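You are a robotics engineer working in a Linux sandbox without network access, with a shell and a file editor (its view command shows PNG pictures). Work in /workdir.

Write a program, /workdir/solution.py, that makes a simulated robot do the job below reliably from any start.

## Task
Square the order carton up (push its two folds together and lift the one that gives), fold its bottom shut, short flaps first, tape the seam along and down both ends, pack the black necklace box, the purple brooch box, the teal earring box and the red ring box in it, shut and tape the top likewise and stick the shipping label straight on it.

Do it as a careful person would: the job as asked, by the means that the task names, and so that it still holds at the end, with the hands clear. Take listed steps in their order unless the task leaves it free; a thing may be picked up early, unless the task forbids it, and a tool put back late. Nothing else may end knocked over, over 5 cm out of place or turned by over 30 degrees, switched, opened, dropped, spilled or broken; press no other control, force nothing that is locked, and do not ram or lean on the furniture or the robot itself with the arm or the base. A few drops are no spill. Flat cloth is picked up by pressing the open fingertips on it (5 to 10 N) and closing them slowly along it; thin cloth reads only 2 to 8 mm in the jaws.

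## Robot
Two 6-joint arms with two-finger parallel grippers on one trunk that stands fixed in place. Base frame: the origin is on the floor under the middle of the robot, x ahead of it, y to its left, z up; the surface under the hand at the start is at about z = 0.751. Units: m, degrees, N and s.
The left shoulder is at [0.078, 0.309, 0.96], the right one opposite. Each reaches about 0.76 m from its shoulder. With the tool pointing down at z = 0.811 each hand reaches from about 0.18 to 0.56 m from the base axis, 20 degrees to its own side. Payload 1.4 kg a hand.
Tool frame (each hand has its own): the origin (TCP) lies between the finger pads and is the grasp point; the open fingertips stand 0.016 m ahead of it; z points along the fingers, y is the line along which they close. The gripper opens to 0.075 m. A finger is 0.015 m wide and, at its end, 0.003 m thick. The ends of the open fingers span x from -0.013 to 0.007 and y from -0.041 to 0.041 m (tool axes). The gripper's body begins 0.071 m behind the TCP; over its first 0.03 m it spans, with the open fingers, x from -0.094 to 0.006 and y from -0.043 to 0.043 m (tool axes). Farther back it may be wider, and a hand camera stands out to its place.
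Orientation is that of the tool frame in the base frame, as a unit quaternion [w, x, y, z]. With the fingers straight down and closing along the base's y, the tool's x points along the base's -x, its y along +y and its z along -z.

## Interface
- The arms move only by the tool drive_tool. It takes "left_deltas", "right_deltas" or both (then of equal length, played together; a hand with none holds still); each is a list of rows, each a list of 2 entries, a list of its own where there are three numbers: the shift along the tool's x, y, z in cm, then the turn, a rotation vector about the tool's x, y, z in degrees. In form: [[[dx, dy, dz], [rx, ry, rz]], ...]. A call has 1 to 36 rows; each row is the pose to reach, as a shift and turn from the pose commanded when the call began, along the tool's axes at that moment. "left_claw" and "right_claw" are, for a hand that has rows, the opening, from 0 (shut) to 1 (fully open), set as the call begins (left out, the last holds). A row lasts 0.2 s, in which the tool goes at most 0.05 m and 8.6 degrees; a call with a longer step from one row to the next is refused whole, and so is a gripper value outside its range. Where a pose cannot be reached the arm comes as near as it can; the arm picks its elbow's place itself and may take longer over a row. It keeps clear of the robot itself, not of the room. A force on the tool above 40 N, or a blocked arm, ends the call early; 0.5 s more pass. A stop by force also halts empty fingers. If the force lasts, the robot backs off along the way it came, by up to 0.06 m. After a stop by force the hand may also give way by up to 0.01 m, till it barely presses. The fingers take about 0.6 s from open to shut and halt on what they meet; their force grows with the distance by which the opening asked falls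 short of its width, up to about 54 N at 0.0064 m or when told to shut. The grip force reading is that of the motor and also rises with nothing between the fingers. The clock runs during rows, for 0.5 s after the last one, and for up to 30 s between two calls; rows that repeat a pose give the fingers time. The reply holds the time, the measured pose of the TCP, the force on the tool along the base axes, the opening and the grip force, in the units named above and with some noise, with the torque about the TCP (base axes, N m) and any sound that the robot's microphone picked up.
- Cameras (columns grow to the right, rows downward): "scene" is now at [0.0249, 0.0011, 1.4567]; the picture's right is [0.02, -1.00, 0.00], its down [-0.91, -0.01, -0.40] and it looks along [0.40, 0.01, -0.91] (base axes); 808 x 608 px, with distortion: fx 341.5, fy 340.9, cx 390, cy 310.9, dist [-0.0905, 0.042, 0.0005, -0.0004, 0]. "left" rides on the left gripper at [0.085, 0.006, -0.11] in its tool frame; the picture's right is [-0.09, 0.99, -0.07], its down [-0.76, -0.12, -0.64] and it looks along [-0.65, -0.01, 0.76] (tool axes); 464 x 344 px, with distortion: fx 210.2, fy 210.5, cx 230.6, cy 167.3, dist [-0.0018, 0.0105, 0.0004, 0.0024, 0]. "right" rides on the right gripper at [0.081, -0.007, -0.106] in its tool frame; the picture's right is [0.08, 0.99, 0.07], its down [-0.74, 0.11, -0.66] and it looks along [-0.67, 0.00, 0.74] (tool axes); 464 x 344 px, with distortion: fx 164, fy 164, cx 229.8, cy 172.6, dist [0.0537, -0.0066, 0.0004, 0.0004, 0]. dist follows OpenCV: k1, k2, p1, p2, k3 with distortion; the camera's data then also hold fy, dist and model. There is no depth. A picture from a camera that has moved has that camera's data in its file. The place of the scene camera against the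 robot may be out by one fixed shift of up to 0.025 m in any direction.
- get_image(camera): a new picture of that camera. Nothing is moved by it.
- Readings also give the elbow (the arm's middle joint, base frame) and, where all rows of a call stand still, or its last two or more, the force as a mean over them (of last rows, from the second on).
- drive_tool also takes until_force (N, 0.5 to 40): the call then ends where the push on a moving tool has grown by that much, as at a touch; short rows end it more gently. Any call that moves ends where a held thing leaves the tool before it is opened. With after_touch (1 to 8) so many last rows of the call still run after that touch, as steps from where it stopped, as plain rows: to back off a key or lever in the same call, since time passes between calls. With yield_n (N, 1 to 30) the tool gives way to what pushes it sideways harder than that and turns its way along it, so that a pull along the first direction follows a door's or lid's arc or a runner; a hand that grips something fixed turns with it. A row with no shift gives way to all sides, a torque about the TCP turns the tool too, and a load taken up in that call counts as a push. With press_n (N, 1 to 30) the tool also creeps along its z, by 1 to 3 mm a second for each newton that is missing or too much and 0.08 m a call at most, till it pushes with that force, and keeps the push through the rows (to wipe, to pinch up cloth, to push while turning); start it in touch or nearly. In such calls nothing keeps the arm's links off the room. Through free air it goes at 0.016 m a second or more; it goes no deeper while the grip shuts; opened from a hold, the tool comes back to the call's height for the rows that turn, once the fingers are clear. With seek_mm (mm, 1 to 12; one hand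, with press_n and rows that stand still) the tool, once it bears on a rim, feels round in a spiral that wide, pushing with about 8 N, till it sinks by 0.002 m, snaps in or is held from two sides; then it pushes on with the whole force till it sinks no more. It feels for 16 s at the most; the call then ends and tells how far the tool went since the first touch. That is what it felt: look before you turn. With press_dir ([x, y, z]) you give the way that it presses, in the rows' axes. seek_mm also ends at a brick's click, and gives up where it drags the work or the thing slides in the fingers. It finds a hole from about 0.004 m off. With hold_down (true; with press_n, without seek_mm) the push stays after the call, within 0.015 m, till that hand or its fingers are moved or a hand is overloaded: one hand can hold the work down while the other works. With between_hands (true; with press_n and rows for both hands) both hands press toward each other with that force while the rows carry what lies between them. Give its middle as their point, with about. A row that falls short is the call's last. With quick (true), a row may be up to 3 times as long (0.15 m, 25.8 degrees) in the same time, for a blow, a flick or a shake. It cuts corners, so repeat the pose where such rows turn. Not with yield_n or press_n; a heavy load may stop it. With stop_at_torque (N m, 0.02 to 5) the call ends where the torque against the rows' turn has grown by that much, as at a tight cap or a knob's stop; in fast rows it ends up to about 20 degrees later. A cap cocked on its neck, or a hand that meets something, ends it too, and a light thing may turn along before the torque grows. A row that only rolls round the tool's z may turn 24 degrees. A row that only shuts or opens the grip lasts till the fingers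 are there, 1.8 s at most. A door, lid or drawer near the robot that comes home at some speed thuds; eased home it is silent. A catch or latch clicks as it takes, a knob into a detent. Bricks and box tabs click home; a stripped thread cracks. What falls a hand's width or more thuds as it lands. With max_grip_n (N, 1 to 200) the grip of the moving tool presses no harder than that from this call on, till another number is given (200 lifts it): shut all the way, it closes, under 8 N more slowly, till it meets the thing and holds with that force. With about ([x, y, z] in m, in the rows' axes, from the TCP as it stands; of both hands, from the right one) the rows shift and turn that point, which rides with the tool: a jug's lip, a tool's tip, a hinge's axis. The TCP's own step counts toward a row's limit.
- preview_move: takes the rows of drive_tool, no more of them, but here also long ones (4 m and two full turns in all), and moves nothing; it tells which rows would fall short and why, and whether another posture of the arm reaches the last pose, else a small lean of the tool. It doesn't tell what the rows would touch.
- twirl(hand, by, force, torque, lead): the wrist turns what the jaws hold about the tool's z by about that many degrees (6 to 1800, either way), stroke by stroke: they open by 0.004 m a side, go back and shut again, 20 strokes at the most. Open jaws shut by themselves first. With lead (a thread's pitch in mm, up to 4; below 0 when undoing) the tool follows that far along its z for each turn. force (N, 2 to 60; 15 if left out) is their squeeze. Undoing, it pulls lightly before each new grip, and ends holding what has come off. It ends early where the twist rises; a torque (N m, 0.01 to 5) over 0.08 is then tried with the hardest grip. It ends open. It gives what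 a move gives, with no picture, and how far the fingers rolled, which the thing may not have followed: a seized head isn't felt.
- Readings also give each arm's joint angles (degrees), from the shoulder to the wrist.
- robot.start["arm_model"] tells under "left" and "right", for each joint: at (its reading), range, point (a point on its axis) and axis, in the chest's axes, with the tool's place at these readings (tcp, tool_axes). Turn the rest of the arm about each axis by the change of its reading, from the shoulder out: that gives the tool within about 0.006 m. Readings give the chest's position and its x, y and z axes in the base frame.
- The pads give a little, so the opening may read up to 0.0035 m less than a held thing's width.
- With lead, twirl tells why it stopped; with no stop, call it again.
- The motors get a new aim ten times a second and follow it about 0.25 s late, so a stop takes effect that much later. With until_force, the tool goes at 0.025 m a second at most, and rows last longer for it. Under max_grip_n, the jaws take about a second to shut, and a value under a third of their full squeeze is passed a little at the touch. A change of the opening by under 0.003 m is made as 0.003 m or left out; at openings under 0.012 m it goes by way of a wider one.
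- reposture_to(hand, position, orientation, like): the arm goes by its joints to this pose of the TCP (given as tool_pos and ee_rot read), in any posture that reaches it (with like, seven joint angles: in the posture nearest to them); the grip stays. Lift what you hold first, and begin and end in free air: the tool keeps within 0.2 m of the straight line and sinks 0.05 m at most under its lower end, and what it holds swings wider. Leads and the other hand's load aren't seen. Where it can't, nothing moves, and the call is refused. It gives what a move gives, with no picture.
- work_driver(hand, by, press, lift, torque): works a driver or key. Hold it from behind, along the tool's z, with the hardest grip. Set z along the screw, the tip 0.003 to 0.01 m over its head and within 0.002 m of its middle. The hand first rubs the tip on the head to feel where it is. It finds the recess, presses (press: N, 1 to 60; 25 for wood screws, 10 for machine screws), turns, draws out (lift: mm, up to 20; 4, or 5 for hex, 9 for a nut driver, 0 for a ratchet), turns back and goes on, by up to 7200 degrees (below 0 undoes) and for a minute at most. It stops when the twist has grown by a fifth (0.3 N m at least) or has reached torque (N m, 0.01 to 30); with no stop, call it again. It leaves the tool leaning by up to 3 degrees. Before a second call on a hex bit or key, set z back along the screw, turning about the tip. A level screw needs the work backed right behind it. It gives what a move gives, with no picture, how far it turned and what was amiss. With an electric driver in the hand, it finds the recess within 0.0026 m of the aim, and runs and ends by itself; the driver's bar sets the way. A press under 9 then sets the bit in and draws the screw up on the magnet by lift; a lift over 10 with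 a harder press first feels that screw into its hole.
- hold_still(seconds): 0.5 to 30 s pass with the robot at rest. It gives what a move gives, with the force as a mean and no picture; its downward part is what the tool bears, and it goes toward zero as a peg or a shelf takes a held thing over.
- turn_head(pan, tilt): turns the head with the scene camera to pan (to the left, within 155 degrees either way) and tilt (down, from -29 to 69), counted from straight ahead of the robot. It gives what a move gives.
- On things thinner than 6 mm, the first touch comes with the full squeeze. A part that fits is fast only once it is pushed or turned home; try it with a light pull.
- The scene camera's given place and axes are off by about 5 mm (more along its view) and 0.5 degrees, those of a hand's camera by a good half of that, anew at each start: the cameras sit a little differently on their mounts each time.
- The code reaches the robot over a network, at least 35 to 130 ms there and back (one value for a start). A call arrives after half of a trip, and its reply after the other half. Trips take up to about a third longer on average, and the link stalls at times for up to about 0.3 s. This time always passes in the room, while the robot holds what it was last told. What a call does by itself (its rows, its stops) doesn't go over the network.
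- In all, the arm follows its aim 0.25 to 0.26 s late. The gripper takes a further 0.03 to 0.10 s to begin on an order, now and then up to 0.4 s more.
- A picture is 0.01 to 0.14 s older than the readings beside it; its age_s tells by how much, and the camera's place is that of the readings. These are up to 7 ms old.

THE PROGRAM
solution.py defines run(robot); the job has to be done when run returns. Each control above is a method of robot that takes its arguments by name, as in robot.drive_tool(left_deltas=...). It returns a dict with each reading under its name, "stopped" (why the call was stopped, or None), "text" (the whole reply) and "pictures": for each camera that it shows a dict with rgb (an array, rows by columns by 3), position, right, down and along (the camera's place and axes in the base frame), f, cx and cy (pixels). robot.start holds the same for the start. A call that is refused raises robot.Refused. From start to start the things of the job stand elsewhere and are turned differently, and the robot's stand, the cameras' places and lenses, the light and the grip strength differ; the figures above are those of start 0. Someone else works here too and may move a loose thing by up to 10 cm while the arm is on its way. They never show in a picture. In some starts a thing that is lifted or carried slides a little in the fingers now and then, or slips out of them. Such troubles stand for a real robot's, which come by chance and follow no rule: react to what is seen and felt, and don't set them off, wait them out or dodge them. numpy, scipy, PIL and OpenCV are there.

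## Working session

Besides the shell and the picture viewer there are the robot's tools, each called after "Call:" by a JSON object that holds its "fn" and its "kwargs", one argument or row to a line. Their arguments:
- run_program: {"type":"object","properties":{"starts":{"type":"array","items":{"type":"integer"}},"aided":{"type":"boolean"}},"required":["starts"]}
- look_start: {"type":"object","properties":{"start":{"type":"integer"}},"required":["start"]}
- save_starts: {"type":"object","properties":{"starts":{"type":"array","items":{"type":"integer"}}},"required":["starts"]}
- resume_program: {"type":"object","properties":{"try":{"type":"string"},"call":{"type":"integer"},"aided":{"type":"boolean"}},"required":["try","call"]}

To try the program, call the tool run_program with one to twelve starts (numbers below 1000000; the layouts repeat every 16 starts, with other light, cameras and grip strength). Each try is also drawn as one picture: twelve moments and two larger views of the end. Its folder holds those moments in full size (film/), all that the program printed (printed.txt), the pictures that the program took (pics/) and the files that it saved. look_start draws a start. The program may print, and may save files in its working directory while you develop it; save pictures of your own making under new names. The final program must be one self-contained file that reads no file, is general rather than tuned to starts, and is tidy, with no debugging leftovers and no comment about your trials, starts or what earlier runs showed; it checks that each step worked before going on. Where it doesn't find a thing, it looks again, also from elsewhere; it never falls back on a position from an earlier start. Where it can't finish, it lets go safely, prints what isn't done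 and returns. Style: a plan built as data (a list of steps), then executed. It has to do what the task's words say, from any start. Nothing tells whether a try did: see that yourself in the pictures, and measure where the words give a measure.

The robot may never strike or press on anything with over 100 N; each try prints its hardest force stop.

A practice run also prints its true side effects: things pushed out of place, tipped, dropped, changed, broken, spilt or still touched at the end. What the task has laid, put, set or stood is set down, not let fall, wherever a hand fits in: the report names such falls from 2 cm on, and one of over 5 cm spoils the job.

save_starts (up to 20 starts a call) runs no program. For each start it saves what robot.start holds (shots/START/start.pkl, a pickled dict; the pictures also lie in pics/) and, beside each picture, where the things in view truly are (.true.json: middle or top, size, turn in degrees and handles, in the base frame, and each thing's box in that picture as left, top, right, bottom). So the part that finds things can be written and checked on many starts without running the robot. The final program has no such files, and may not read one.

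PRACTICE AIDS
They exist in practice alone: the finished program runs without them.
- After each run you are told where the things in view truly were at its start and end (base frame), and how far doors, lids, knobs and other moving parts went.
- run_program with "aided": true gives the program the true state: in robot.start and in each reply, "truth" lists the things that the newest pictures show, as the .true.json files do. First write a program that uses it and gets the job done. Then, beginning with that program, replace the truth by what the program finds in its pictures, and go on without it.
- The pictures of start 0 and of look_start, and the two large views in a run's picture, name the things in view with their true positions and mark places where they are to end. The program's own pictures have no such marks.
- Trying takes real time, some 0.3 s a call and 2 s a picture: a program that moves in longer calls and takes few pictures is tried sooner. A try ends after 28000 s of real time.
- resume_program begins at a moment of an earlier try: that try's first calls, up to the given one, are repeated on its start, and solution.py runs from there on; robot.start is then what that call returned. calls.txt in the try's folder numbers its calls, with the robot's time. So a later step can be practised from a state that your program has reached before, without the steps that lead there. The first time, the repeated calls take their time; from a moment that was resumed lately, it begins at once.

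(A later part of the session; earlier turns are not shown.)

```bash
cd /workdir && cat dev/cam.py dev/calib.py dev/dbg.py dev/truesight.py dev/dry.py dev/lib.py
```

```text
class View:
    """One picture with its lens and its place."""

    def __init__(self, pic):
        self.rgb = np.ascontiguousarray(pic["rgb"], np.uint8)
        self.p = np.array(pic["position"], float)
        u, _, vt = np.linalg.svd(np.column_stack([pic["right"], pic["down"], pic["along"]]))
        self.R = u @ vt
        self.given = self.p, self.R
        self.f = np.array([pic["f"], pic.get("fy", pic["f"])], float)
        self.c = np.array([pic["cx"], pic["cy"]], float)
        self.dist = np.array(pic.get("dist", np.zeros(5)), float)

    def project(self, points):
        """Pixels of points; those behind or far beside the camera land far outside the picture."""
        local = (np.asarray(points, float) - self.p) @ self.R
        depth = np.maximum(local[..., 2], 1e-3)
        x, y = local[..., 0] / depth, local[..., 1] / depth
        k1, k2, p1, p2, k3 = self.dist
        r2 = np.minimum(x * x + y * y, 3.5)
        s = 1 + r2 * (k1 + r2 * (k2 + r2 * k3))
        a, b = np.clip(x, -2, 2), np.clip(y, -2, 2)
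        return np.stack([x * s + 2 * p1 * a * b + p2 * (r2 + 2 * a * a),
                         y * s + p1 * (r2 + 2 * b * b) + 2 * p2 * a * b], -1) * self.f + self.c

    def rays(self, pixels):
        pixels = np.asarray(pixels, float)
        K = np.array([[self.f[0], 0, self.c[0]], [0, self.f[1], self.c[1]], [0, 0, 1]])
        n = cv2.undistortPointsIter(pixels.reshape(-1, 1, 2), K, self.dist, None, None, (cv2.TERM_CRITERIA_COUNT, 25, 0))
        return (np.c_[n.reshape(-1, 2), np.ones(len(n))] @ self.R.T).reshape(pixels.shape[:-1] + (3,))

    def on_level(self, pixels, z):
        d = self.rays(pixels)
        return self.p + d * ((z - self.p[2]) / d[..., 2:])

    def inside(self, pixels, border=2):
        h, w = self.rgb.shape[:2]
        return ((pixels[..., 0] >= border) & (pixels[..., 0] < w - 1 - border)
                & (pixels[..., 1] >= border) & (pixels[..., 1] < h - 1 - border))


def sample(image, pixels):
    """Image values between the pixels."""
    grid = np.asarray(pixels, np.float32)
    flat = grid.reshape(-1, grid.shape[-2], 2)
    return cv2.remap(image, flat, None, cv2.INTER_LINEAR, borderMode=cv2.BORDER_REPLICATE).reshape(grid.shape[:-1] + image.shape[2:])


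def colour_planes(view):
    """The picture as lightness and two colour differences, which shadows change little."""
    if not hasattr(view, "planes"):
        r, g, b = np.log(cv2.GaussianBlur(view.rgb.astype(np.float32), (0, 0), 0.6) + 12).transpose(2, 0, 1)
        view.planes = np.dstack([0.3 * r + 0.5 * g + 0.2 * b, r - g, (r + g) / 2 - b])
    return view.planes


def strung(segments, counts=None, spacing=0.005):
    """Points along segments (n x 2 x 3), their directions, and how many each segment got."""
    segments = np.asarray(segments, float)
    runs = segments[:, 1] - segments[:, 0]
    lengths = np.linalg.norm(runs, axis=1)
    if counts is None:
        counts = np.maximum(1, np.round(lengths / spacing)).astype(int)
    owner = np.repeat(np.arange(len(counts)), counts)
    share = (np.arange(len(owner)) - np.repeat(np.cumsum(counts) - counts, counts) + 0.5) / counts[owner]
    return segments[owner, 0] + share[:, None] * runs[owner], (runs / lengths[:, None])[owner], counts


def edge_profile(view, points, directions, reach, mix):
    """How sharply the picture changes across the expected edges, within reach pixels of them."""
    pixels = view.project(points)
    along = view.project(points + 1e-4 * directions) - pixels
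    along /= np.linalg.norm(along, axis=1, keepdims=True) + 1e-12
    normal = along[:, ::-1] * [1, -1]
    offsets = np.arange(-reach - 1, reach + 1.1, 0.5)
    strip = pixels[:, None] + offsets[:, None] * normal[:, None]
    values = sum(sample(colour_planes(view), strip + s * along[:, None]) for s in (-1.2, 0, 1.2)) / 3
    return pixels, normal, offsets[2:-2], np.linalg.norm((values[:, 4:] - values[:, :-4]) * mix, axis=2)


def fit_edges(views, model, x, spread, reaches=(6, 4, 3, 2, 2), seen=None, mix=(1, 2, 2), faint=0.05, spacing=0.005):
    """Move a wire model onto the pictures' edges.

    model(x, view) gives the segments, seen(x, view, points) which points of them show.
    Returns the parameters and the share of visible points that lie on an edge.
    """
    x, spread = np.array(x, float), np.array(spread, float)
    first, share = x.copy(), 0.0
    for reach in reaches:
        slopes, misses, weights = [], [], []
        for view in views:
            points, directions, counts = strung(model(x, view), spacing=spacing)
            pixels, normal, offsets, strength = edge_profile(view, points, directions, reach, mix)
            rows = np.arange(len(points))
            inner = strength[:, 1:-1]
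            peaks = np.where((inner >= strength[:, :-2]) & (inner >= strength[:, 2:]), inner, 0)
            k = (np.sqrt(peaks) * np.exp(-0.5 * (offsets[1:-1] / reach) ** 2)).argmax(1)
            low, top, high = strength[rows, k], strength[rows, k + 1], strength[rows, k + 2]
            shown = view.inside(pixels) & (seen(x, view, points) if seen else True)
            moved = [view.project(strung(model(x + 0.01 * e, view), counts)[0]) - pixels for e in np.diag(spread)]
            slopes.append(100 * np.sum(np.array(moved) * normal, 2).T[shown])
            misses.append((offsets[k + 1] + np.clip(0.25 * (high - low) / (2 * top - low - high + 1e-9), -0.25, 0.25))[shown])
            weights.append(np.clip(peaks[rows, k] / faint - 1, 0, 1)[shown])
        slope, miss, weight = np.vstack(slopes), np.concatenate(misses), np.concatenate(weights)
        step = np.zeros(len(x))
        for scale in (reach, reach / 2, reach / 3, reach / 4):
            w = weight / (1 + ((miss - slope @ step) / scale) ** 2) ** 2 / 2
            step = np.linalg.solve((slope.T * w) @ slope + np.eye(len(x)), (slope.T * w) @ miss - (x - first) / spread)
        x += step * spread
        share = float(np.sum(weight * (np.abs(miss - slope @ step) < 1)) / max(len(miss), 12))
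    return x, share


# ---------------------------------------------------------------- self-calibration

MIRROR = np.array([-1, 1, 1, 1, -1, -1])
SURVEY = np.array([[15, 25, 66, 80, 6, 6], [-17, 25, 55, 82, 14, -60], [8, 8, 98, 52, -12, -80],
                   [27, -15, 138, 20, -22, -23], [37, -4, 116, 35, -29, 15], [11, 38, 58, 82, -2, 87],
                   [-14, 12, 100, 42, 35, 80], [-32, 0, 142, 4, 59, 50], [-32, 0, 108, 45, 32, -20]], float)
ASIDE = np.array([-70.0, 8, 90, 75, 0, 0])


def both(q):
    return {"left": q * MIRROR, "right": q}


def features(view):
    """Directions (camera axes) and descriptors of the picture's spots, the gripper left out."""
    spots, words = cv2.SIFT_create(1500, contrastThreshold=0.015).detectAndCompute(cv2.cvtColor(view.rgb, cv2.COLOR_RGB2GRAY), None)
    rays = view.rays(np.array([s.pt for s in spots]) - 0.25)
    rays /= np.linalg.norm(rays, axis=1, keepdims=True)
    return rays @ view.R, np.sqrt(words / words.sum(1, keepdims=True))


def skew(a, b, base):
    """Angle by which two rays from the ends of a base line miss each other."""
    spread = np.sum(np.cross(a, base) ** 2 + np.cross(b, base) ** 2, -1)
    return np.sum(np.cross(a, b) * base, -1) / np.sqrt(spread + 1e-12)


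def match_views(views):
    found = [features(v) for v in views]
    pairs = []
    for i, j in zip(*np.triu_indices(len(views), 1)):
        alike = found[i][1] @ found[j][1].T
        own, other = np.arange(len(alike)), alike.argmax(1)
        best, mutual = alike[own, other].copy(), alike.argmax(0)[other] == own
        alike[own, other] = 0
        keep = mutual & (1 - best < 0.65 * (1 - alike.max(1)))
        a, b = found[i][0][keep], found[j][0][other[keep]]
        ra, rb, base = a @ views[i].R.T, b @ views[j].R.T, unit(views[j].p - views[i].p)
        keep = (np.abs(skew(ra, rb, base)) < 0.1) & (ra @ base > rb @ base - 0.1)
        if views[i].camera == views[j].camera:
            keep &= np.linalg.norm(a - b, axis=1) > 0.02
        if keep.sum() > 3:
            pairs.append(np.c_[np.tile([i, j], (keep.sum(), 1)), a[keep], b[keep]])
    pairs = np.vstack(pairs)
    return pairs[:, 0].astype(int), pairs[:, 1].astype(int), pairs[:, 2:5], pairs[:, 5:]


def calibrate(rig, views):
    """Find the joints' zero errors and the cameras' seats that make all pictures agree.

    Returns the points of the room that the pictures have in common.
    """
    i, j, a, b = match_views(views)
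    seat = [0.002] * 3 + [0.25] * 3
    zero = [0.4, 0.4, 0.4, 2.5, 2.5, 3.0]
    spread = np.array(zero + seat + zero + seat + [0.01] * 3 + [0.6] * 3 + [0.003] * 6)
    slack = np.tile([0.0004] * 3 + [0.07] * 3, len(views))
    shared, size = len(spread), len(spread) + len(slack)

    def places(x):
        errors = (x[:shared] * spread).reshape(6, 6)
        for k, h in enumerate(HANDS):
            rig.arm[h].set_errors(errors[2 * k], errors[5, 3 * k:3 * k + 3])
            rig.mount[h] = errors[2 * k + 1]
        rig.mount["scene"] = errors[4]
        for v in views:
            rig.correct(v)
        return np.array([np.r_[v.p, rotvec(v.R @ v.given[1].T)] for v in views]) + (x[shared:] * slack).reshape(-1, 6)

    given = np.array([v.given[1] for v in views])

    def lines(first, second):
        return (np.einsum("nij,nj->ni", (from_rotvec(first[:, 3:]) @ given)[i], a),
                np.einsum("nij,nj->ni", (from_rotvec(second[:, 3:]) @ given)[j], b), second[j, :3] - first[i, :3])

    x, nudges = np.zeros(size), 1e-5 * np.eye(6)
    cells = np.repeat(np.arange(len(i)), 12), (np.c_[i, j].repeat(6, 1) * 6 + np.arange(12) % 6).ravel()
    for k, scale in enumerate([0.05, 0.03, 0.03, 0.02, 0.012, 0.008, 0.005, 0.005, 0.003, 0.003] + [0.002] * 20):
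        if k in (0, 10):
            moved = np.stack([(places(x + 0.01 * e) - places(x - 0.01 * e)).ravel() / 0.02 for e in np.eye(size)[:shared]], 1)
            chain = np.c_[moved, np.diag(slack)]
        at = places(x)
        miss = skew(*lines(at, at))
        slope = np.stack([skew(*lines(at + e, at)) for e in nudges] + [skew(*lines(at, at + e)) for e in nudges], 1)
        weight = 1 / (1 + (miss / scale) ** 2) / scale
        slope = csr_matrix((((slope - miss[:, None]) * 1e5 * weight[:, None]).ravel(), cells), shape=(len(i), len(slack)))
        x -= np.linalg.solve(chain.T @ (slope.T @ slope).toarray() @ chain + np.eye(size), chain.T @ (slope.T @ (weight * miss)) + x)
    at = places(x)
    rig.debug = x[shared:].reshape(-1, 6), slope, at
    ra, rb, base = lines(at, at)
    across = np.cross(ra, rb)
    good = (np.abs(skew(ra, rb, base)) < 0.003) & (np.linalg.norm(across, axis=1) > 0.3)
    reach = np.sum(np.cross(base, rb) * across, 1) / (np.sum(across ** 2, 1) + 1e-12)
    return (at[i, :3] + ra * reach[:, None])[good & (reach > 0.1)]


def table_height(points):
    """The level at which most points near the robot lie."""
    z = points[(points[:, 0] > 0.2) & (points[:, 0] < 0.75) & (np.abs(points[:, 1]) < 0.6), 2]
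    levels = np.arange(0.725, 0.775, 0.0002)
    return levels[np.exp(-0.5 * ((z[:, None] - levels) / 0.0012) ** 2).sum(0).argmax()]


def survey(rig):
    views = []
    rig.take(rig.robot.turn_head(pan=-12, tilt=58))
    for q in SURVEY:
        rig.swing(both(q))
        rig.take(rig.robot.hold_still(seconds=0.5))
        views += [rig.look(h) for h in HANDS]
    rig.swing(both(ASIDE))
    views.append(rig.look("scene"))
    return views, calibrate(rig, views)

import os, pickle, time, json
np.set_printoptions(precision=3, suppress=True, linewidth=200)
_LOG = open('log.txt', 'w') if '/runs/' in os.getcwd() else None
_CALLS = []
TRUTH = {}
_N = [0, 0]
def log(*a):
    print(*a, file=_LOG, flush=True)
FRESH = []
def note_truth(reply):
    if sum('flap' in t['name'] for t in reply.get('truth') or []) >= 2: FRESH[:] = reply['truth']
    for t in reply.get('truth') or []:
        TRUTH[t['name']] = t
_LAST = {}
def carton_state(reply):
    s = []
    for t in reply.get('truth') or []:
        n = t['name']
        if n in ('order carton back wall', 'order carton right wall') and any(o['name'] == 'order carton left wall' for o in reply['truth']): continue
        if 'now' in t: w = '%s=%s' % (''.join(w[0] for w in n.split()[2:]) if 'back' not in n else 'k' + ''.join(w[0] for w in n.split()[3:]), ('%.1f' if 1 < abs(t['now']) < 4 else '%.0f') % t['now']); w = w.replace('=-0', '=0')
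        elif n == 'order carton': w = 'C%s y%g t%g' % (t['centre'], t['yaw'], t['tilt'])
        elif n in ('red tape gun', 'shipping label'): w = '%s%s y%g t%g' % (n.split()[-1], t['centre'], t['yaw'], t['tilt'])
        else: continue
        if _LAST.get(n, w.split('=')[0] + '=0') != w: s.append(w.replace(', ', ','))
        _LAST[n] = w
    return ' '.join(sorted(s))
class Counted:
    def __init__(s, robot, n0=0): s._r = robot; s.start = robot.start; s.Refused = robot.Refused; _N[0] = n0
    def __getattr__(s, k):
        f = getattr(s._r, k)
        def g(**kw):
            _N[0] += 1
            return f(**kw)
        return g
def _i(v): return '[' + ' '.join('%d' % round(x) for x in v) + ']'
def after_call(rig, call, reply):
    if not _LOG: return
    note_truth(reply)
    _CALLS.append(dict(n=_N[0], call=call, reply={k: v for k, v in reply.items() if k != 'pictures'}, arms={h: dict(a.__dict__, kin=None) for h, a in rig.arm.items()}))
    with open('calls.pkl', 'ab') as f: pickle.dump(_CALLS[-1], f)
    s = '#%d t=%.0f' % (_N[0], reply['clock'])
    for h, a in rig.arm.items():
        if h + '_deltas' in call:
            s += ' %s%s e%s f%s g%.1f' % (h[0], _i(1000 * a.pose[0]), _i(1000 * (a.pose[0] - a.aim[0])), _i(a.felt), 1000 * a.gap)
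    extra = [l for l in reply['text'].split('\n') if not l.startswith(('left_', 'right_', 'clock', 'chest', 'head pan', 'left joints', 'right joints'))]
    log(s, ' / '.join(extra), carton_state(reply))
def after_look(rig, view, reply):
    if not _LOG: return
    note_truth(reply)
    name = '%03d%s' % (_N[0], view.camera[0])
    cv2.imwrite(name + '.png', np.ascontiguousarray(view.rgb[..., ::-1]))
    pickle.dump(dict(view=dict(view.__dict__, rgb=None), truth=reply.get('truth'), arms={h: dict(a.__dict__, kin=None) for h, a in rig.arm.items()}), open(name + '.pkl', 'wb'))
    log('PIC', name, carton_state(reply))
def checkpoint(rig, name, **extra):
    if not _LOG: return
    pickle.dump(dict(n=_N[0], mount=rig.mount, seat=rig.seat, arms={h: dict(a.__dict__, kin=None) for h, a in rig.arm.items()}, truth=TRUTH, extra=extra), open('ck%d.pk' % _N[0], 'wb'))
    log('CHECKPOINT', name, _N[0])
def restore(robot, run, n, base=(7, 40)):
    import glob
    f = glob.glob('/workdir/runs/%03d_*/ck%d.pk' % (run, n))
    d = pickle.load(open((f or glob.glob('/workdir/runs/%03d_*/ck%d.pk' % base))[0], 'rb'))
    if not f:
        f = open(glob.glob('/workdir/runs/%03d_*/calls.pkl' % run)[0], 'rb')
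        while True:
            c = pickle.load(f); d['truth'].update({t['name']: t for t in c['reply'].get('truth') or []})
            if c['n'] == n: d['arms'] = c['arms']; break
    r = Counted(robot, n)
    if 'left_joint angles' not in r.start: r.start = r.hold_still(seconds=0.5)
    rig = Rig(r); rig.seat = d.get('seat') or {h: Rig.camera_seat(h, pickle.load(open('/workdir/shots/3/start.pkl', 'rb'))) for h in HANDS}; rig.mount = d['mount']; TRUTH.update(d['truth'])
    for h, a in rig.arm.items(): a.__dict__.update({k: v for k, v in d['arms'][h].items() if k != 'kin'})
    if hasattr(type(robot), 'DRY'): robot.adopt(rig, d['truth'])
    return rig, d['extra']
DOWN = frame(-Z, -X)
def lean(hand, p, pitch, roll=0):
    """tool leaning out in the arm's own plane"""
    d = np.array(p)[:2] - Kinematics(hand).base[:2]
    return turn(Z, math.degrees(math.atan2(d[1], d[0]))) @ turn(Y, -pitch) @ DOWN @ turn(Z, roll)
def wall(): return TRUTH['order carton left wall']['now']
OFF = np.array([-.0035, .0005, -.0025])
def folds(z0):
    T = TRUTH
    u = turn(Z, T['order carton']['yaw']) @ X; v = np.cross(Z, u)
    A = np.array(T['order carton']['centre']) + OFF - 0.105 * u; A[2] = z0
    return A, u, v
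def wait(g, s):
    r = g.take(g.robot.hold_still(seconds=s)); note_truth(r); log('wait', s, carton_state(r))
def bye(g):
    g.robot.turn_head(pan=150, tilt=-25)
def vp(arm, eye, target, low=0.8, off=22):
    best = None
    for r in range(0, 360, 10):
        d = np.array(target) - eye
        R = turn(d, r) @ frame(d, x=[0.3, 0.2, 1]) @ turn(Y, off); pose = np.array(eye) - R @ [0.083, 0, -0.108], R
        m = min(arm.margin(pose), 30) - abs(arm.joints(pose)[5]) * 0.05 if arm.margin(pose) > 0 else -99
        if pose[0][2] > low and (best is None or m > best[0]): best = m, pose
    if best[0] < 0: log('VP margin', best[0], eye)
    return best[1]
def piv(n): return np.array(TRUTH['order carton ' + n]['pivot']) + OFF
def axis(n): return unit(TRUTH['order carton ' + n]['axis'])
def true_carton(g, work='bottom'):
    """carton from the truth in the last reply"""
    T = {t['name'][13:]: t for t in FRESH or TRUTH.values() if 'pivot' in t}
    names = ['front', 'right', 'back', 'left']; th = 90
    for n in ('left wall', 'right wall', 'back wall'):
        if n in T: th = T[n]['now'] if n[0] != 'b' else 180 - T[n]['now']
    m = Carton([0, 0, 0], np.eye(3), th); a, b, P, Q = [], [], [], []
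    for i, s in enumerate(names):
        if s + ' wall' in T: a.append(Z); b.append(T[s + ' wall']['axis'])
        for e, en in enumerate(('bottom', 'top')):
            n = f'{s} {en} flap'
            m.flaps[e, i] = TRUTH.get('order carton ' + n, {'now': 0})['now']
            if n in T: a.append(m.side(i)[1] * (2 * e - 1)); b.append(T[n]['axis']); P.append(m.hinge(i, e)); Q.append(T[n]['pivot'])
    P, Q = np.array(P), np.array(Q)
    R = Rot.align_vectors(np.vstack([b, 10 * (Q - Q.mean(0))]), np.vstack([a, 10 * (P - P.mean(0))]))[0].as_matrix()
    p = Q.mean(0) - R @ P.mean(0) + OFF
    if work == 'bottom': return Carton(p, R, th, m.flaps)
    return Carton(p, R @ turn(X, 180), 180 - th, m.flaps[::-1][:, [2, 1, 0, 3]])
def true_gun():
    t = TRUTH['red tape gun']; R = turn(Z, t['yaw'])
    return Gun(np.array(t['centre']) + OFF + R @ [0.039, 0.008, 0], R)
def true_room(g, z0):
    room = Room(g, z0)
    for n, t in TRUTH.items():
        if 'size' in t and (n.endswith(' box') or 'label' in n): room.things[n] = [block(np.array(t['centre']) + OFF, turn(Z, t.get('yaw', 0)), t['size'])]
    if 'red tape gun' in TRUTH: room.things['gun'] = true_gun().blocks()
    room.things['back'] = [block([TRUTH['label feeder']['centre'][0] + 0.31, 0, z0 + 0.2], np.eye(3), [0.4, 2, 0.4])]
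    return room
def bearing(v): return math.degrees(math.atan2(v[1], v[0]))
def sweep(g, ps, **k): return g.line({h: [p[h] for p in ps] for h in ps[0]}, **{'step': 0.02, **k})
def peek(g, room, h, eye, target):
    A = g.arm[h]; blocks = room.blocks(); other = room.other(h)
    def cost(q):
        if (q < A.kin.LOW + 6).any() or (q > A.kin.HIGH - 6).any() or q[2] < 25: return 1e4
        p, R = A.true_pose(q, 0); e = p + R @ [0.083, 0, -0.108]; d = R @ turn(Y, -25) @ Z
        b = room.balls(h, q); k = min((distances(b[:, :3], blocks) - b[:, 3]).min(), room.between(b, other))
        return np.sum((e - eye) ** 2) / 0.02 ** 2 + np.sum((d - unit(target - e)) ** 2) / 0.08 ** 2 + 300 * max(0, 1 - k / 0.035) ** 2
    q, k = tune(cost, A.USUAL, [40, 30, 35, 50, 50, 70], 16, 60); log('peek', q, k)
    room.go(h, q); g.robot.hold_still(seconds=0.5); return g.look(h)
import sys
_tune, _squeeze, _WHY = tune, Room.squeeze, [None]
def tune(cost, usual, spread, *a, **k):
    x, c = _tune(cost, usual, spread, *a, **k); _WHY[0] = []
    if c > 0.7: cost(x)
    why, _WHY[0] = _WHY[0], None; f = sys._getframe(1)
    log('  tune', f.f_code.co_name, '[' + ' '.join('%.3g' % v if abs(v) < 1 else '%.0f' % v for v in np.round(x, 3)) + ']', '%.1f' % c, ' '.join('%d:%s' % (i, w) for i, w in enumerate(why) if w))
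    return x, c
def _why(room, poses, gap, blocks, want=0.02, snug=None):
    c = _squeeze(room, poses, gap, blocks, want, snug)
    if _WHY[0] is not None:
        s, sh = [], []
        for h, pose in poses.items() if c > 0.4 else ():
            m = room.rig.arm[h].margin(pose)
            if m < 9: s.append('%sm%.0f' % (h[0], m))
            if m <= 0: continue
            b = room.balls(h, room.rig.arm[h].joints(pose), gap[h] if isinstance(gap, dict) else gap); sh.append(b)
            d = (distances(b[:, :3], blocks) - b[:, 3]).min()
            if d < 0.7 * want: s.append('%s>%s%.0f' % (h[0], min(room.things, key=lambda n: abs((distances(b[:, :3], np.array(room.things[n])) - b[:, 3]).min() - d))[:5], 1000 * d))
            if snug is not None:
                back = TIP[2] - (b[:, :3] - pose[0]) @ pose[1][:, 2]; e = np.clip(np.abs(back) / 4 - 0.007, -0.005, 0.012) + b[:, 3] - distances(b[:, :3], snug); i = e.argmax()
                if e[i] > 0.003: s.append('%ssnug%.0f@%.0f' % (h[0], 1000 * (distances(b[i:i + 1, :3], snug)[0] - b[i, 3]), 1000 * back[i]))
        if len(sh) == 2 and room.between(*sh) < 0.018: s.append('arms%.0f' % (1000 * room.between(*sh)))
        _WHY[0].append(','.join(s))
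    return c
Room.squeeze = _why
if not _LOG:
    def check(fine, otherwise):
        if not fine: log('  (check:', otherwise + ')')

WORK = ['top']
def is_dry(job): return hasattr(type(getattr(job.rig.robot, '_r', job.rig.robot)), 'DRY')
def see_carton(job, **k):
    job.rig.look('scene')
    if is_dry(job): return job.carton
    c = true_carton(job.rig, WORK[0])
    if c.R[1, 0] > 0 and c.R[2, 2] > 0.9: c = Carton(c.p, c.R @ turn(Z, 180), c.skew, c.flaps[:, [2, 3, 0, 1]])
    log('  carton', c.p, '%.1f' % bearing(c.R[:, 0]), c.skew, c.flaps[0])
    return job.expect(c)
def see_gun(job):
    job.rig.look('right'); job.gun = true_gun(); job.room.things['gun'] = job.gun.blocks(); return job.gun
_shg = see_held_gun
def see_held_gun(job):
    if not is_dry(job): return _shg(job)
    return Gun(-GUN_GRASP[1].T @ GUN_GRASP[0], GUN_GRASP[1].T)
def resumed(robot, run, n, base=(7, 40), boxes=True):
    g, ex = restore(robot, run, n, base); job = Job.__new__(Job); job.rig = g; job.arm = g.arm
    job.room = true_room(g, ex['z0'])
    if not boxes: job.room.things = {k: v for k, v in job.room.things.items() if not k.endswith('box') or 'gift' in k}
    if 'c' in ex: job.expect(Carton(**ex['c']))
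    job.gun = job.gun_home = true_gun()
    return job
def mark(job, name): checkpoint(job.rig, name, z0=job.room.level, c=job.carton.__dict__)
# dry run of solution.py on a purely kinematic robot
import sys, pickle, runpy, numpy as np
S = runpy.run_path('/workdir/solution.py'); globals().update({k: v for k, v in S.items() if not k.startswith('__')})
class Dry:
    DRY = 1
    class Refused(Exception): pass
    def __init__(s, n):
        s.start = pickle.load(open(f'/workdir/shots/{n}/start.pkl', 'rb')); s.kin = {h: Kinematics(h) for h in HANDS}
        s.pose = {h: s.kin[h].pose(s.kin[h].from_reading(s.start['arm_model'][h]['at'])) for h in HANDS}; s.gap = dict(left=.075, right=.075); s.t = 0; s.truth = []; s.n = 0
    def adopt(s, rig, truth):
        s.pose = {h: a.sent for h, a in rig.arm.items()}; s.truth = list(truth.values())
    def reply(s):
        r = dict(s.start, stopped=None, text='', clock=s.t, truth=s.truth); s.n += 1
        for h in HANDS:
            q = s.kin[h].joints(*s.pose[h]); d = s.kin[h].side
            r[h + '_joint angles'] = [-d * q[0], q[1], 0, q[2], q[3], d * q[4] + 90, -d * q[5]]; r[h + '_finger_gap'] = s.gap[h]
        return r
    def drive_tool(s, **k):
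        for h in HANDS:
            if h + '_deltas' in k:
                rows = k[h + '_deltas']; assert 1 <= len(rows) <= 36; p, R = s.pose[h]; last = p, R; m = 3 if k.get('quick') else 1
                for d, r in rows:
                    new = p + R @ d / 100, R @ from_rotvec(r); a, b = apart(last, new); last = new
                    if a > .05 * m or b > 8.6 * m: raise s.Refused('step too long')
                s.pose[h] = last
                if h + '_claw' in k: s.gap[h] = k[h + '_claw'] * .075
        s.t += .5 + .2 * len(rows); return s.reply()
    def hold_still(s, seconds): s.t += seconds; return s.reply()
    def get_image(s, camera): return s.reply()
    def turn_head(s, pan, tilt): return s.reply()
    def reposture_to(s, hand, position, orientation, like=None): s.pose[hand] = np.array(position), from_quat(orientation); return s.reply()
r = Dry(int(sys.argv[1]) if len(sys.argv) > 1 else 3); run(r); print('dry ok: %d calls, %.0f s' % (r.n, r.t))
# offline helper: loads the dev pieces into one namespace
import os, pickle, json, glob, sys
for _f in open('/workdir/dev/parts.txt').read().split():
    exec(compile(open('/workdir/dev/'+_f).read(), '/workdir/dev/'+_f, 'exec'))
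def draw(im, view, segs, col=(0,255,0), sc=1):
    for a,b in segs:
        px=view.project(np.linspace(a,b,12))
        if np.abs(px).max()<3000: cv2.polylines(im,[np.round(((px+0.5)*sc-0.5)*16).astype(np.int32)],False,col,1,cv2.LINE_AA,4)
def big(view, sc=1):
    return cv2.resize(view.rgb,None,fx=sc,fy=sc,interpolation=cv2.INTER_CUBIC)
def sheet(ims, cols, name):
    h=max(i.shape[0] for i in ims); w=max(i.shape[1] for i in ims)
    M=np.zeros((h*((len(ims)+cols-1)//cols),w*cols,3),np.uint8)
    for k,i in enumerate(ims):
        if i.ndim==2: i=np.dstack([i]*3)
        M[k//cols*h:k//cols*h+i.shape[0],k%cols*w:k%cols*w+i.shape[1]]=i
    cv2.imwrite('/workdir/v/'+name+'.png',M[...,::-1])
def loop(P): return [(P[i],P[(i+1)%len(P)]) for i in range(len(P))]
def truth_of(s):
    d={}
    for k in (s%16,s%16+16):
      for c in ['scene','left','right']:
        for t in json.load(open(f'/workdir/shots/{k}/pics/000_{c}.true.json'))['things']: d[t['name']]=t
    return d
def load(f): return pickle.load(open(f,'rb'))
def rundir(n): return glob.glob('/workdir/runs/%03d_*'%n)[0]
def loadview(run,name):
    f=rundir(run)+'/'+name; d=load(f+'.pkl'); v=View.__new__(View); v.__dict__.update(d['view']); v.rgb=np.ascontiguousarray(cv2.imread(f+'.png')[...,::-1]); v.name=name
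    v.truth={t['name']:t for t in d['truth'] or []}; v.arms={}
    for h in HANDS:
        a=Arm.__new__(Arm); a.__dict__.update(d['arms'][h]); a.kin=Kinematics(h); v.arms[h]=a
    if v.camera in HANDS and len(v.reading)==2:
        a=v.arms[v.camera]; (p0,R0),(pq,Rq),(p1,R1)=a.kin.pose(v.reading[0]),a.kin.pose(a.q),v.tool
        p=p0+R0@R1.T@(v.p-p1); R=R0@R1.T@v.R; v.p=p1+R1@Rq.T@(p-pq); v.R=R1@Rq.T@R
    return v
def viewnames(run): return sorted((os.path.basename(f)[:-4] for f in glob.glob(rundir(run)+'/[0-9]*[lrs].pkl')),key=lambda s:int(s[:-1]))
def loadcalls(run):
    out=[]
    with open(rundir(run)+'/calls.pkl','rb') as f:
        while True:
            try: out.append(pickle.load(f))
            except EOFError: return out
class FakeRobot:
    class Refused(Exception): pass
    def __init__(s,n=0): s.start=load(f'/workdir/shots/{n}/start.pkl')
def ortho(v, o, e1, e2, r1, r2, res=0.0003):
    A,B=np.meshgrid(np.arange(r1[0],r1[1],res), np.arange(r2[1],r2[0],-res))
    px=v.project(o+A[...,None]*e1+B[...,None]*e2).astype(np.float32)
    im=cv2.remap(v.rgb,px,None,cv2.INTER_CUBIC)
    im=(255*(im/255.)**0.7).astype(np.uint8)
    for a in np.arange(math.ceil(r1[0]*100),r1[1]*100):
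        for b in np.arange(math.ceil(r2[0]*100),r2[1]*100):
            p=(int((a/100-r1[0])/res),int((r2[1]-b/100)/res)); cv2.circle(im,p,2 if a%5==0 and b%5==0 else 1,(0,255,0) if a%5==0 or b%5==0 else (0,160,255),-1)
            if a%5==0 and b%5==0: cv2.putText(im,'%d,%d'%(a,b),p,0,0.4,(255,255,255))
    return im
```

```bash
cd /workdir && cat dev/erect.py dev/flaps.py
```

```text
# ---------------------------------------------------------------- squaring the carton up and turning it over

OPENED, SHEARED = 85.0, 147.0


def opening_plan(job):
    """Poses of the left hand, which stops one fold, and of the right, which lifts the other; and how awkward they are."""
    room, c = job.room, job.carton
    u, v, fold = c.R[:, 0], -c.R[:, 2], c.corners()[0] - CARD * Z

    def hands(x, angle, off=0.0, up=0.0):
        R = turn(v, -np.interp(angle, [10, 40, 90], [19, 29, 38 + x[2]])) @ leaning(v, x[1])
        S = turn(v, -8 - max(0, angle - 40) * 0.35) @ frame(-Z, x=-u)
        foot, sunk = fold + x[0] * v + up * Z - 0.007 * u, np.interp(angle, [0, 10, 20, 45], [-0.001, 0, 0.004, 0.012])
        edge = foot + (LENGTH - 0.001) * u + turn(v, -angle) @ u * WIDTH - sunk * Z
        return {"left": (foot - off * u - R @ [0.007 * np.tanh(x[1] / 5), -0.003, TIP[2]], R),
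                "right": (edge + off * u - S @ [0.007, 0, TIP[2]], S)}

    blocks, gaps = room.blocks(["carton", "table"]), {"left": 0, "right": 0.045}
    x, cost = tune(lambda x: sum(room.squeeze(hands(x, *key), gaps, blocks, 0.012) for key in ((0, 0.015), (0, 0.015, 0.05), (45,), (OPENED,)))
                   + 100 * max(0, abs(x[0]) - 0.02), [0, 15, 0], [0.01, 12, 1.5], 4, 15)
    return lambda *key: hands(x, *key), cost


def open_carton(job):
    """Push the two folds together and lift the one that gives."""
    c, left = job.carton, job.arm["left"]
    if c.skew > 20:
        return
    u, (hands, _) = c.R[:, 0], opening_plan(job)
    start, hard = max(0, c.skew - 3), 14 + 3 * job.tries

    def lift(angles, step, stop, down, push, **options):
        job.move([hands(a) for a in angles], step=step, push={"left": stop * u - down * Z, "right": push}, **options)

    job.go("left", hands(start, 0.005, 0.05)["left"], 0)
    job.go("right", hands(start, 0.018, 0.05)["right"], 0.045)
    check(np.linalg.norm(see_carton(job).p - c.p) < 0.008, "the carton has been moved")
    job.move({"left": hands(start, 0.003, 0.012)["left"], "right": hands(start, 0.017, 0.012)["right"]}, step=0.015)
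    job.move({"left": hands(start)["left"], "right": hands(start, 0.015)["right"]}, step=0.005, push={"left": -6 * Z})
    lift([start], 0.005, 0, 6, NONE, rest=1)
    lift([start], 0.005, 5, 6, -7 * u, rest=4)
    lift([start + 4.7], 0.002, hard, 6, -(hard + 3) * u)
    lift([start + 9.5], 0.003, hard, 6, -(hard + 3) * u)
    lift([start + 15, start + 20], 0.006, 7, 6, -9 * u)
    lift(np.linspace(start + 25, 40, 4), 0.013, 3, 4, -4 * u - Z)
    lift(np.linspace(45, OPENED, 9), 0.013, 1, 3, -2 * u - Z)
    lift(np.linspace(OPENED, 25, 13), 0.008, 0, 0, NONE)
    job.move([hands(25, 0.008, 0.01), hands(25, 0.02, 0.06)])
    job.expect(c.sheared(30))
    job.park()
    check(see_carton(job).skew > 20, "the carton has not opened")


def stand_carton_up(job):
    """Take the opened carton by its upper bottom flap and stand it on its top flaps."""
    room, c = job.room, job.carton
    if c.R[2, 2] > 0.9:
        return

    def poses(x):
        p, R = (c.hinge(2) - c.p) @ c.R + [x[0], 0, FLAP - 0.012], frame(turn(Y, -x[1]) @ -Z, x=-X)
        end = Carton([x[3], x[4], room.level + DEPTH / 2 + FLAP], turn(Z, x[5]), c.skew)
        grasp, down = (c.p + c.R @ p, c.R @ R @ turn(X, x[2] * np.sign(R[1, 1]))), (end.p + end.R @ p, end.R @ R)
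        return end, (grasp[0] - 0.045 * c.R @ R[:, 2], grasp[1]), grasp, raised(down, 0.04), down

    def cost(x):
        end, *keys = poses(x)
        return sum(room.squeeze({"left": pose}, 0.035, blocks) for pose in keys) + job.crowding(end)

    blocks = room.blocks(["carton"])
    end, before, grasp, above, down = poses(tune(cost, [-0.01, 35, 12, 0.43, -0.2, -55], [0.02, 8, 8, 0.025, 0.03, 15])[0])
    job.go("left", before, 0.034)
    job.move({"left": grasp}, step=0.012)
    job.move({"left": raised(grasp, 0.012)}, step=0.004, claws={"left": 0})
    job.move({"left": [(grasp[0] + 0.15 * Z, blend(grasp, down, 0.3)[1]), above]})
    job.move({"left": down}, step=0.01)
    job.jaws("left", 0.03)
    job.move({"left": backed(down, 0.05)})
    job.expect(end)
    job.park()
    check(see_carton(job).R[2, 2] > 0.9, "the carton does not stand")


def square_carton(job):
    """Each hand takes a short flap, and they shear the walls so far past square that they spring back to it."""
    room, far = job.room, SHEARED
    for _ in range(4):
        c = job.carton
        if abs(c.skew - 89) < 6:
            return

        def state(x, s):
            keys = [[c.skew, *c.p[:2], bearing(c.R[:, 0]), *x[0:2]], [far, *x[2:7]], [90, *x[7:12]]]
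            skew, *place, yaw, left, right = (np.interp(s, [0, 1, 2], values) for values in np.transpose(keys))
            return Carton([*place, c.p[2]], turn(Z, yaw), skew), {"left": (3, left, x[12]), "right": (1, right, x[13])}

        def hands(x, s, up=0.0):
            m, grips = state(x, s)
            along = m.side(1)[1]
            return {h: (m.hinge(i) + (FLAP - 0.012 + up) * Z + aside * along, leaning(along, pitch)) for h, (i, pitch, aside) in grips.items()}

        def cost(x):
            return (sum(room.squeeze(hands(x, s, up), up, blocks) for s, up in ((0, 0.045), (0.5, 0.012), (1, 0.012), (2, 0.04)))
                    + sum(job.crowding(state(x, s)[0]) for s in (0.5, 1, 1.5, 2)))

        blocks = room.blocks(["carton"])
        x, _ = tune(cost, [30, 20, 0.42, -0.2, 20 - far, 30, 20, 0.43, -0.2, -75, 30, 20, 0, 0],
                    [15, 15, 0.02, 0.025, 15, 15, 15, 0.02, 0.02, 12, 15, 15, 0.008, 0.008], 8, 24)
        for hand in HANDS:
            job.go(hand, hands(x, 0, 0.045)[hand], 0.04)
        job.move(hands(x, 0), step=0.02)
        job.jaws(HANDS, 0)
        job.move([hands(x, s, 0.012) for s in np.r_[0:1:14j, 1.125:2:8j]] + [hands(x, 2)], step=0.02)
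        job.jaws(HANDS, 0.024)
        job.move(hands(x, 2, 0.04))
        job.expect(state(x, 2)[0])
        job.park()
        skew = see_carton(job).skew
        far = np.clip(far + 90 - skew if (far > 90) == (skew < 90) else 180 - far + skew - 90, 20, 160)
    raise Trouble("the carton does not stay square")


def turn_carton_over(job):
    """Clamp the carton between two fingertips, lift it so that it swings round, and lay it on its taped end."""
    room, c = job.room, job.carton
    out, deep, end, clamp = 0.066, 0.078, LENGTH / 2 + CARD, 5.5

    def state(x, s, off=0.0):
        """From 0 to 1 the carton is lifted, till 2 carried, till 3 laid down."""
        k = np.interp(s, [0.5, 2], [0, 1])
        K, foot = turn(Z, x[12] * k) @ c.R, np.r_[c.p[:2], room.level]
        R = K @ turn(Y, np.interp(s, [0, 0.4, 0.8, 1, 2, 3], [0, 18, 46, 100, 100, 180]))
        up = foot - out * c.R[:, 0] + np.interp(s, [0, 1], [0.17 - deep, 0.215]) * Z
        arc = turn(Y, np.interp(s, [2, 3], [-85, 0])) @ [end + out, 0, deep] - end * X
        down = foot + [x[13], x[14], np.interp(s, [2, 2.1], [0.03, 0])] + turn(Z, x[12]) @ c.R @ arc
        axle, across, hands = up + np.interp(s, [1, 2], [0, 1]) * (down - up), K[:, 1], {}
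        for hand, side, (first, last) in zip(HANDS, (1, -1), x[:12].reshape(2, 2, 3)):
            lean, pitch, roll = first + k * (last - first)
            axes = K @ turn(Y, -pitch) @ turn(X, -side * lean) @ DOWN @ turn(Z, side * roll)
            hands[hand] = touch(axle + side * across * (WIDTH / 2 + CARD + off), -side * across, axes)
        return Carton(axle + R @ [out, 0, deep - 0.05], R, c.skew, c.flaps), across, hands

    def cost(x):
        keys = [state(x, *key) for key in ((0, 0), (0, 0.02), (1, 0), (2, 0), (3, 0), (3, 0.02))]
        return sum(room.squeeze(hands, 0, blocks, snug=m.blocks()) for m, _, hands in keys) + sum(job.crowding(m) for m, _, _ in keys[2:5])

    def carry(stages, force, **options):
        _, across, hands = zip(*(state(x, s) for s in stages))
        job.move(list(hands), step=0.02, spin=8, **options,
                 push={h: [force * (0.08 * Z - side * n) for n in across] for h, side in zip(HANDS, (1, -1))})

    blocks = room.blocks(["carton"])
    x, _ = tune(cost, [42, 55, -18, 42, 40, -18, 42, 15, -18, 42, 35, -18, 28, -0.015, 0], [5, 12, 3] * 4 + [10, 0.012, 0.015], 8, 20)
    for hand in HANDS:
        job.go(hand, state(x, 0, 0.02)[2][hand], 0)
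    carry([0], 0)
    carry([0], clamp, rest=2)
    for a, b in pairwise([0, 0.4, 0.8, 1, 2, 2.1, 2.3, 2.5, 2.75, 3]):
        carry(np.linspace(a, b, round((b - a) / 0.05) + 1)[1:], clamp)
    carry([3], 0, rest=2)
    over, _, hands = state(x, 3, 0.025)
    job.move(hands, step=0.02)
    job.expect(Carton([*over.p[:2], room.level + DEPTH / 2 + CARD / 2], over.R @ turn(Y, 180), 90, [[0] * 4, [90] * 4]))
    job.park()
    see_carton(job)


# ---------------------------------------------------------------- shifting the carton and folding its flaps

STRADDLE, HOOK = 0.04, 0.055


def shift_carton(job, place, yaw):
    """Draw the open carton to a place by one of its long flaps."""
    room = job.room
    goal = np.array([*place, yaw])
    for _ in range(4):
        c = job.carton
        now = np.array([*c.p[:2], bearing(c.R[:, 0])])
        if (np.abs(goal - now) < [0.012, 0.015, 4]).all():
            return

        def hold(hand, side, way, x, s, up=0.0):
            m = c.moved(*(now + s * (goal - now)))
            along = m.side(side)[1] * way
            return {hand: (m.hinge(side) + (FLAP - 0.013 + up) * Z + x[1] * along, leaning(along, x[0]))}

        blocks = room.blocks(["carton"])
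        plans = [(*tune(lambda x: sum(room.squeeze(hold(*how, x, s, up), 0.04, blocks) for s, up in ((0, 0), (0, 0.045), (1, 0), (1, 0.045))),
                        [pitch, 0], [18, 0.015], 3, 12), how)
                 for how, pitch in ((("left", 2, -1), 35), (("right", 0, 1), 0), (("right", 0, -1), 0))]
        x, _, how = min(plans, key=lambda plan: plan[1])
        job.go(how[0], hold(*how, x, 0, 0.045)[how[0]], 0.04)
        job.move(hold(*how, x, 0), step=0.02)
        job.jaws(how[0], 0)
        job.move([hold(*how, x, s, 0.004) for s in np.linspace(0, 1, 7)] + [hold(*how, x, 1)], step=0.02)
        job.jaws(how[0], 0.025)
        job.move(hold(*how, x, 1, 0.045))
        job.expect(c.moved(*goal))
        job.park(how[0])
        see_carton(job)
    raise Trouble("the carton does not stay where it is put")


def fold_short_flaps(job):
    """Both hands bend the short flaps well past flat, so that they stay down most of the way."""
    room, c = job.room, job.carton
    sides, most = {"left": 3, "right": 1}, {"left": 138, "right": 130}

    def finger(hand, x, angle, r, off=0.0):
        angle = min(angle, most[hand])
        (run, face), (_, along, out) = c.flap(sides[hand], 0, angle), c.side(sides[hand])
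        lean, aside, roll = x[:3] + np.interp(angle, [60, most[hand]], [0, 1]) * x[3:6]
        R = turn(along, lean) @ turn(out, aside) @ turn(Z, roll) @ frame(-Z, x=out)
        return touch(c.hinge(sides[hand]) + r * run + (CARD / 2 + off) * face + x[6] * along, -face, R)

    def fingers(*where):
        return {h: finger(h, x, *where) for h, x in plan.items()}

    ready, blocks, plan = (0, 0.09, 0.015), room.blocks(["carton"]), {}
    keys = [(k, c.folded(0, k[0], 0, k[0]).blocks()) for k in (ready, (0, 0.058), (90, 0.05), (130, 0.05))]
    for hand, usual in (("left", [38, 0, 0, -5, 0, 0, 0]), ("right", [18, 22, -60, -5, -5, 0, 0])):
        plan[hand], _ = tune(lambda x: sum(room.squeeze({**fingers(*k), hand: finger(hand, x, *k)}, 0, blocks, snug=b) for k, b in keys),
                             usual, [8, 10, 20, 6, 6, 10, 0.012], 6, 20)
    for hand in HANDS:
        job.go(hand, fingers(*ready)[hand], 0)
    job.move([fingers(0, 0.058, 0.015), fingers(0, 0.058)], step=0.02)
    angles = np.r_[8:46:7.5, 55:140:9]
    job.move([fingers(a, np.interp(a, [0, 90], [0.058, 0.05])) for a in angles], step=0.02,
             push={h: [-c.flap(i, 0, a)[1] * 3.5 * min(1, a / 15) for a in angles] for h, i in sides.items()})
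    job.move(fingers(120, 0.05), push={h: NONE for h in HANDS})
    job.move([fingers(a, 0.05) for a in (100, 80, 60, 45)] + [fingers(*ready)], step=0.02)
    job.expect(c.folded(0, 70, 0, 70))
    job.park()
    check(see_carton(job, flaps=True).flaps[0, 1::2].min() > 52, "a short flap has not stayed down")


def trap_short_flaps(job):
    """The right hand holds both short flaps flat while the left twists the far long flap over them."""
    room, c = job.room, job.carton
    u, v = c.R[:, 0], c.R[:, 1]

    def pinch(x, angle, off=0.0):
        return c.hinge(2) + (FLAP - 0.014 + off) * c.flap(2, 0, angle)[0] + x[1] * u, turn(u, angle) @ leaning(u, x[0])

    def bar(x, up):
        R = turn(u, x[3]) @ leaning(u, -35)
        return c.p + (DEPTH / 2 - 0.008 + up) * Z - 0.054 * u + x[2] * v - R @ [-0.008, 0, TIP[2]], R

    blocks, near_flap = room.blocks(["carton"]), c.blocks()[4:5]
    x, _ = tune(lambda x: sum(room.squeeze({"left": pinch(x, a, off), "right": bar(x, up)}, 0, blocks, snug=near_flap)
                              for a, off, up in ((0, 0.045, 0.09), (34, 0, 0))) + room.squeeze({"left": pinch(x, 70)}, 0, blocks),
                [78, -0.08, 0, 14], [5, 0.003, 0.004, 4], 4, 15)
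    job.go("left", pinch(x, 0, 0.045), 0.034)
    job.move({"left": pinch(x, 0)})
    job.jaws("left", 0)
    job.go("right", bar(x, 0.09), 0)
    job.move({"right": [bar(x, 0.04), bar(x, 0)]}, step=0.01, push={"right": [NONE, -2 * Z]})
    job.bear(right=np.clip(job.arm["right"].felt[2], -5.5, -1) * Z)
    job.move({"left": [pinch(x, a) for a in (5, 10, 15, 20, 27, 34)]}, push={"left": -4 * Z})
    job.move({"right": bar(x, 0.09)}, push={"right": NONE})
    job.expect(c.folded(0, 85, 34, 85))
    job.park("right")
    job.move({"left": [pinch(x, a) for a in (42, 51, 60, 70)]})
    job.move({"left": [pinch(x, 52), pinch(x, 36)]}, step=0.008, push={"left": NONE})
    job.jaws("left", 0.025)
    job.move({"left": pinch(x, 36, 0.04)})
    job.expect(c.folded(0, 85, 34, 85))
    job.park()
    flaps = see_carton(job, flaps=True).flaps[0]
    check(flaps[2] > 20 and flaps[1::2].min() > 76, "the far long flap does not hold the short ones down")


def fold_long_flaps(job):
    """Fold both long flaps flat. The left hand ends up holding them, a finger on each.

    While the near flap is pushed over, the left hand has one finger on the far flap and one behind the far wall.
    """
    room, c = job.room, job.carton
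    u, v = c.R[:, 0], c.R[:, 1]

    def spot(side, along, angle, r, off=0.0):
        run, face = c.flap(side, 0, angle)
        return c.hinge(side) + r * run + (CARD / 2 + off) * face + along * u

    def near(x, angle, *where):
        return touch(spot(0, -0.005, angle, *where), -c.flap(0, 0, angle)[1], turn(u, x[0]) @ turn(Z, x[1]) @ leaning(u, x[2]))

    def hook(x, *where):
        R = turn(u, -28) @ leaning(u, x[3])
        return spot(2, -0.005, *where) - R @ [0.007, -HOOK / 2, TIP[2]], R

    def astride(x, *where):
        R = turn(Z, x[5]) @ leaning(u, x[4])
        return spot(2, -0.048, *where) - R @ [0.007, STRADDLE / 2, TIP[2]], R

    def fold(hand, finger, side, angles, reach, backing):
        more, other = NONE, other_hand(hand)
        for angle in angles:
            force = more - min(5, (angle - c.flaps[0, side]) / (3 + 2 * side)) * c.flap(side, 0, angle)[1]
            job.move({hand: finger(x, angle, reach - angle / 6500), other: job.arm[other].aim}, step=0.007,
                     push={hand: force, other: backing - 0.8 * (force @ v) * v})
            more = np.clip(more + job.arm[hand].felt - force, -2.5, 2.5)

    blocks = room.blocks(["carton"])
    keys = [(left, a, b, c.folded(a[0], 90, b[0], 90).blocks()) for left, a, b in (
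        (hook, (0, 0.012, 0.02), (30, 0.05, 0.02)), (hook, (0, 0.06), (90, 0.04)), (hook, (90, 0.046), (90, 0.046)),
        (astride, (90, 0.046), (46, 0.085, 0.02)), (astride, (90, 0.046), (90, 0.054)))]
    x, _ = tune(lambda x: sum(room.squeeze({"left": left(x, *b), "right": near(x, *a)}, {"left": HOOK if left is hook else STRADDLE, "right": 0},
                                           blocks, snug=shape) for left, a, b, shape in keys),
                [42, 0, -8, 50, 52, -5], [8, 15, 10, 10, 10, 10], 5, 20)
    job.go("left", hook(x, c.flaps[0, 2], 0.05, 0.025), HOOK)
    job.go("right", near(x, 0, 0.02, 0.025), 0)
    job.move({"left": hook(x, c.flaps[0, 2], 0.048), "right": near(x, 0, 0.012)})
    fold("left", hook, 2, (50, 70, 90), 0.053, NONE)
    job.move({"left": hook(x, 90, 0.047), "right": [near(x, 0, 0.012, 0.006), near(x, min(0, c.flaps[0, 0]), 0.06, 0.004)]}, step=0.015,
             push={"left": -7 * Z, "right": [NONE] * 2})
    fold("right", near, 0, (14, 28, 43, 58, 75, 90), 0.06, -7 * Z)
    pin = near(x, 90, 0.046)
    job.move({"left": [hook(x, 65, 0.043), hook(x, 46, 0.05), hook(x, 46, 0.07, 0.02)], "right": pin}, step=0.015,
             push={"left": [NONE] * 3, "right": [-8 * Z] * 3})
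    job.move({"left": [astride(x, 46, 0.085, 0.02), astride(x, 46, 0.055)]}, step=0.012, claws={"left": STRADDLE / FULL_GAP})
    angles = (55, 65, 75, 83, 90)
    job.move({"left": [astride(x, a, 0.054) for a in angles]}, step=0.007, push={"left": [-c.flap(2, 0, a)[1] * (a - 46) / 9 for a in angles]})
    job.bear(left=-14 * Z, right=NONE)
    job.move({"right": [raised(pin, 0.015), near(x, 90, -0.02, 0.05)]})
    job.expect(c.folded(90, 90, 90, 90))
    job.park("right")
    check(see_carton(job, flaps=True).flaps[0, ::2].min() > 82, "a long flap has got away")
```

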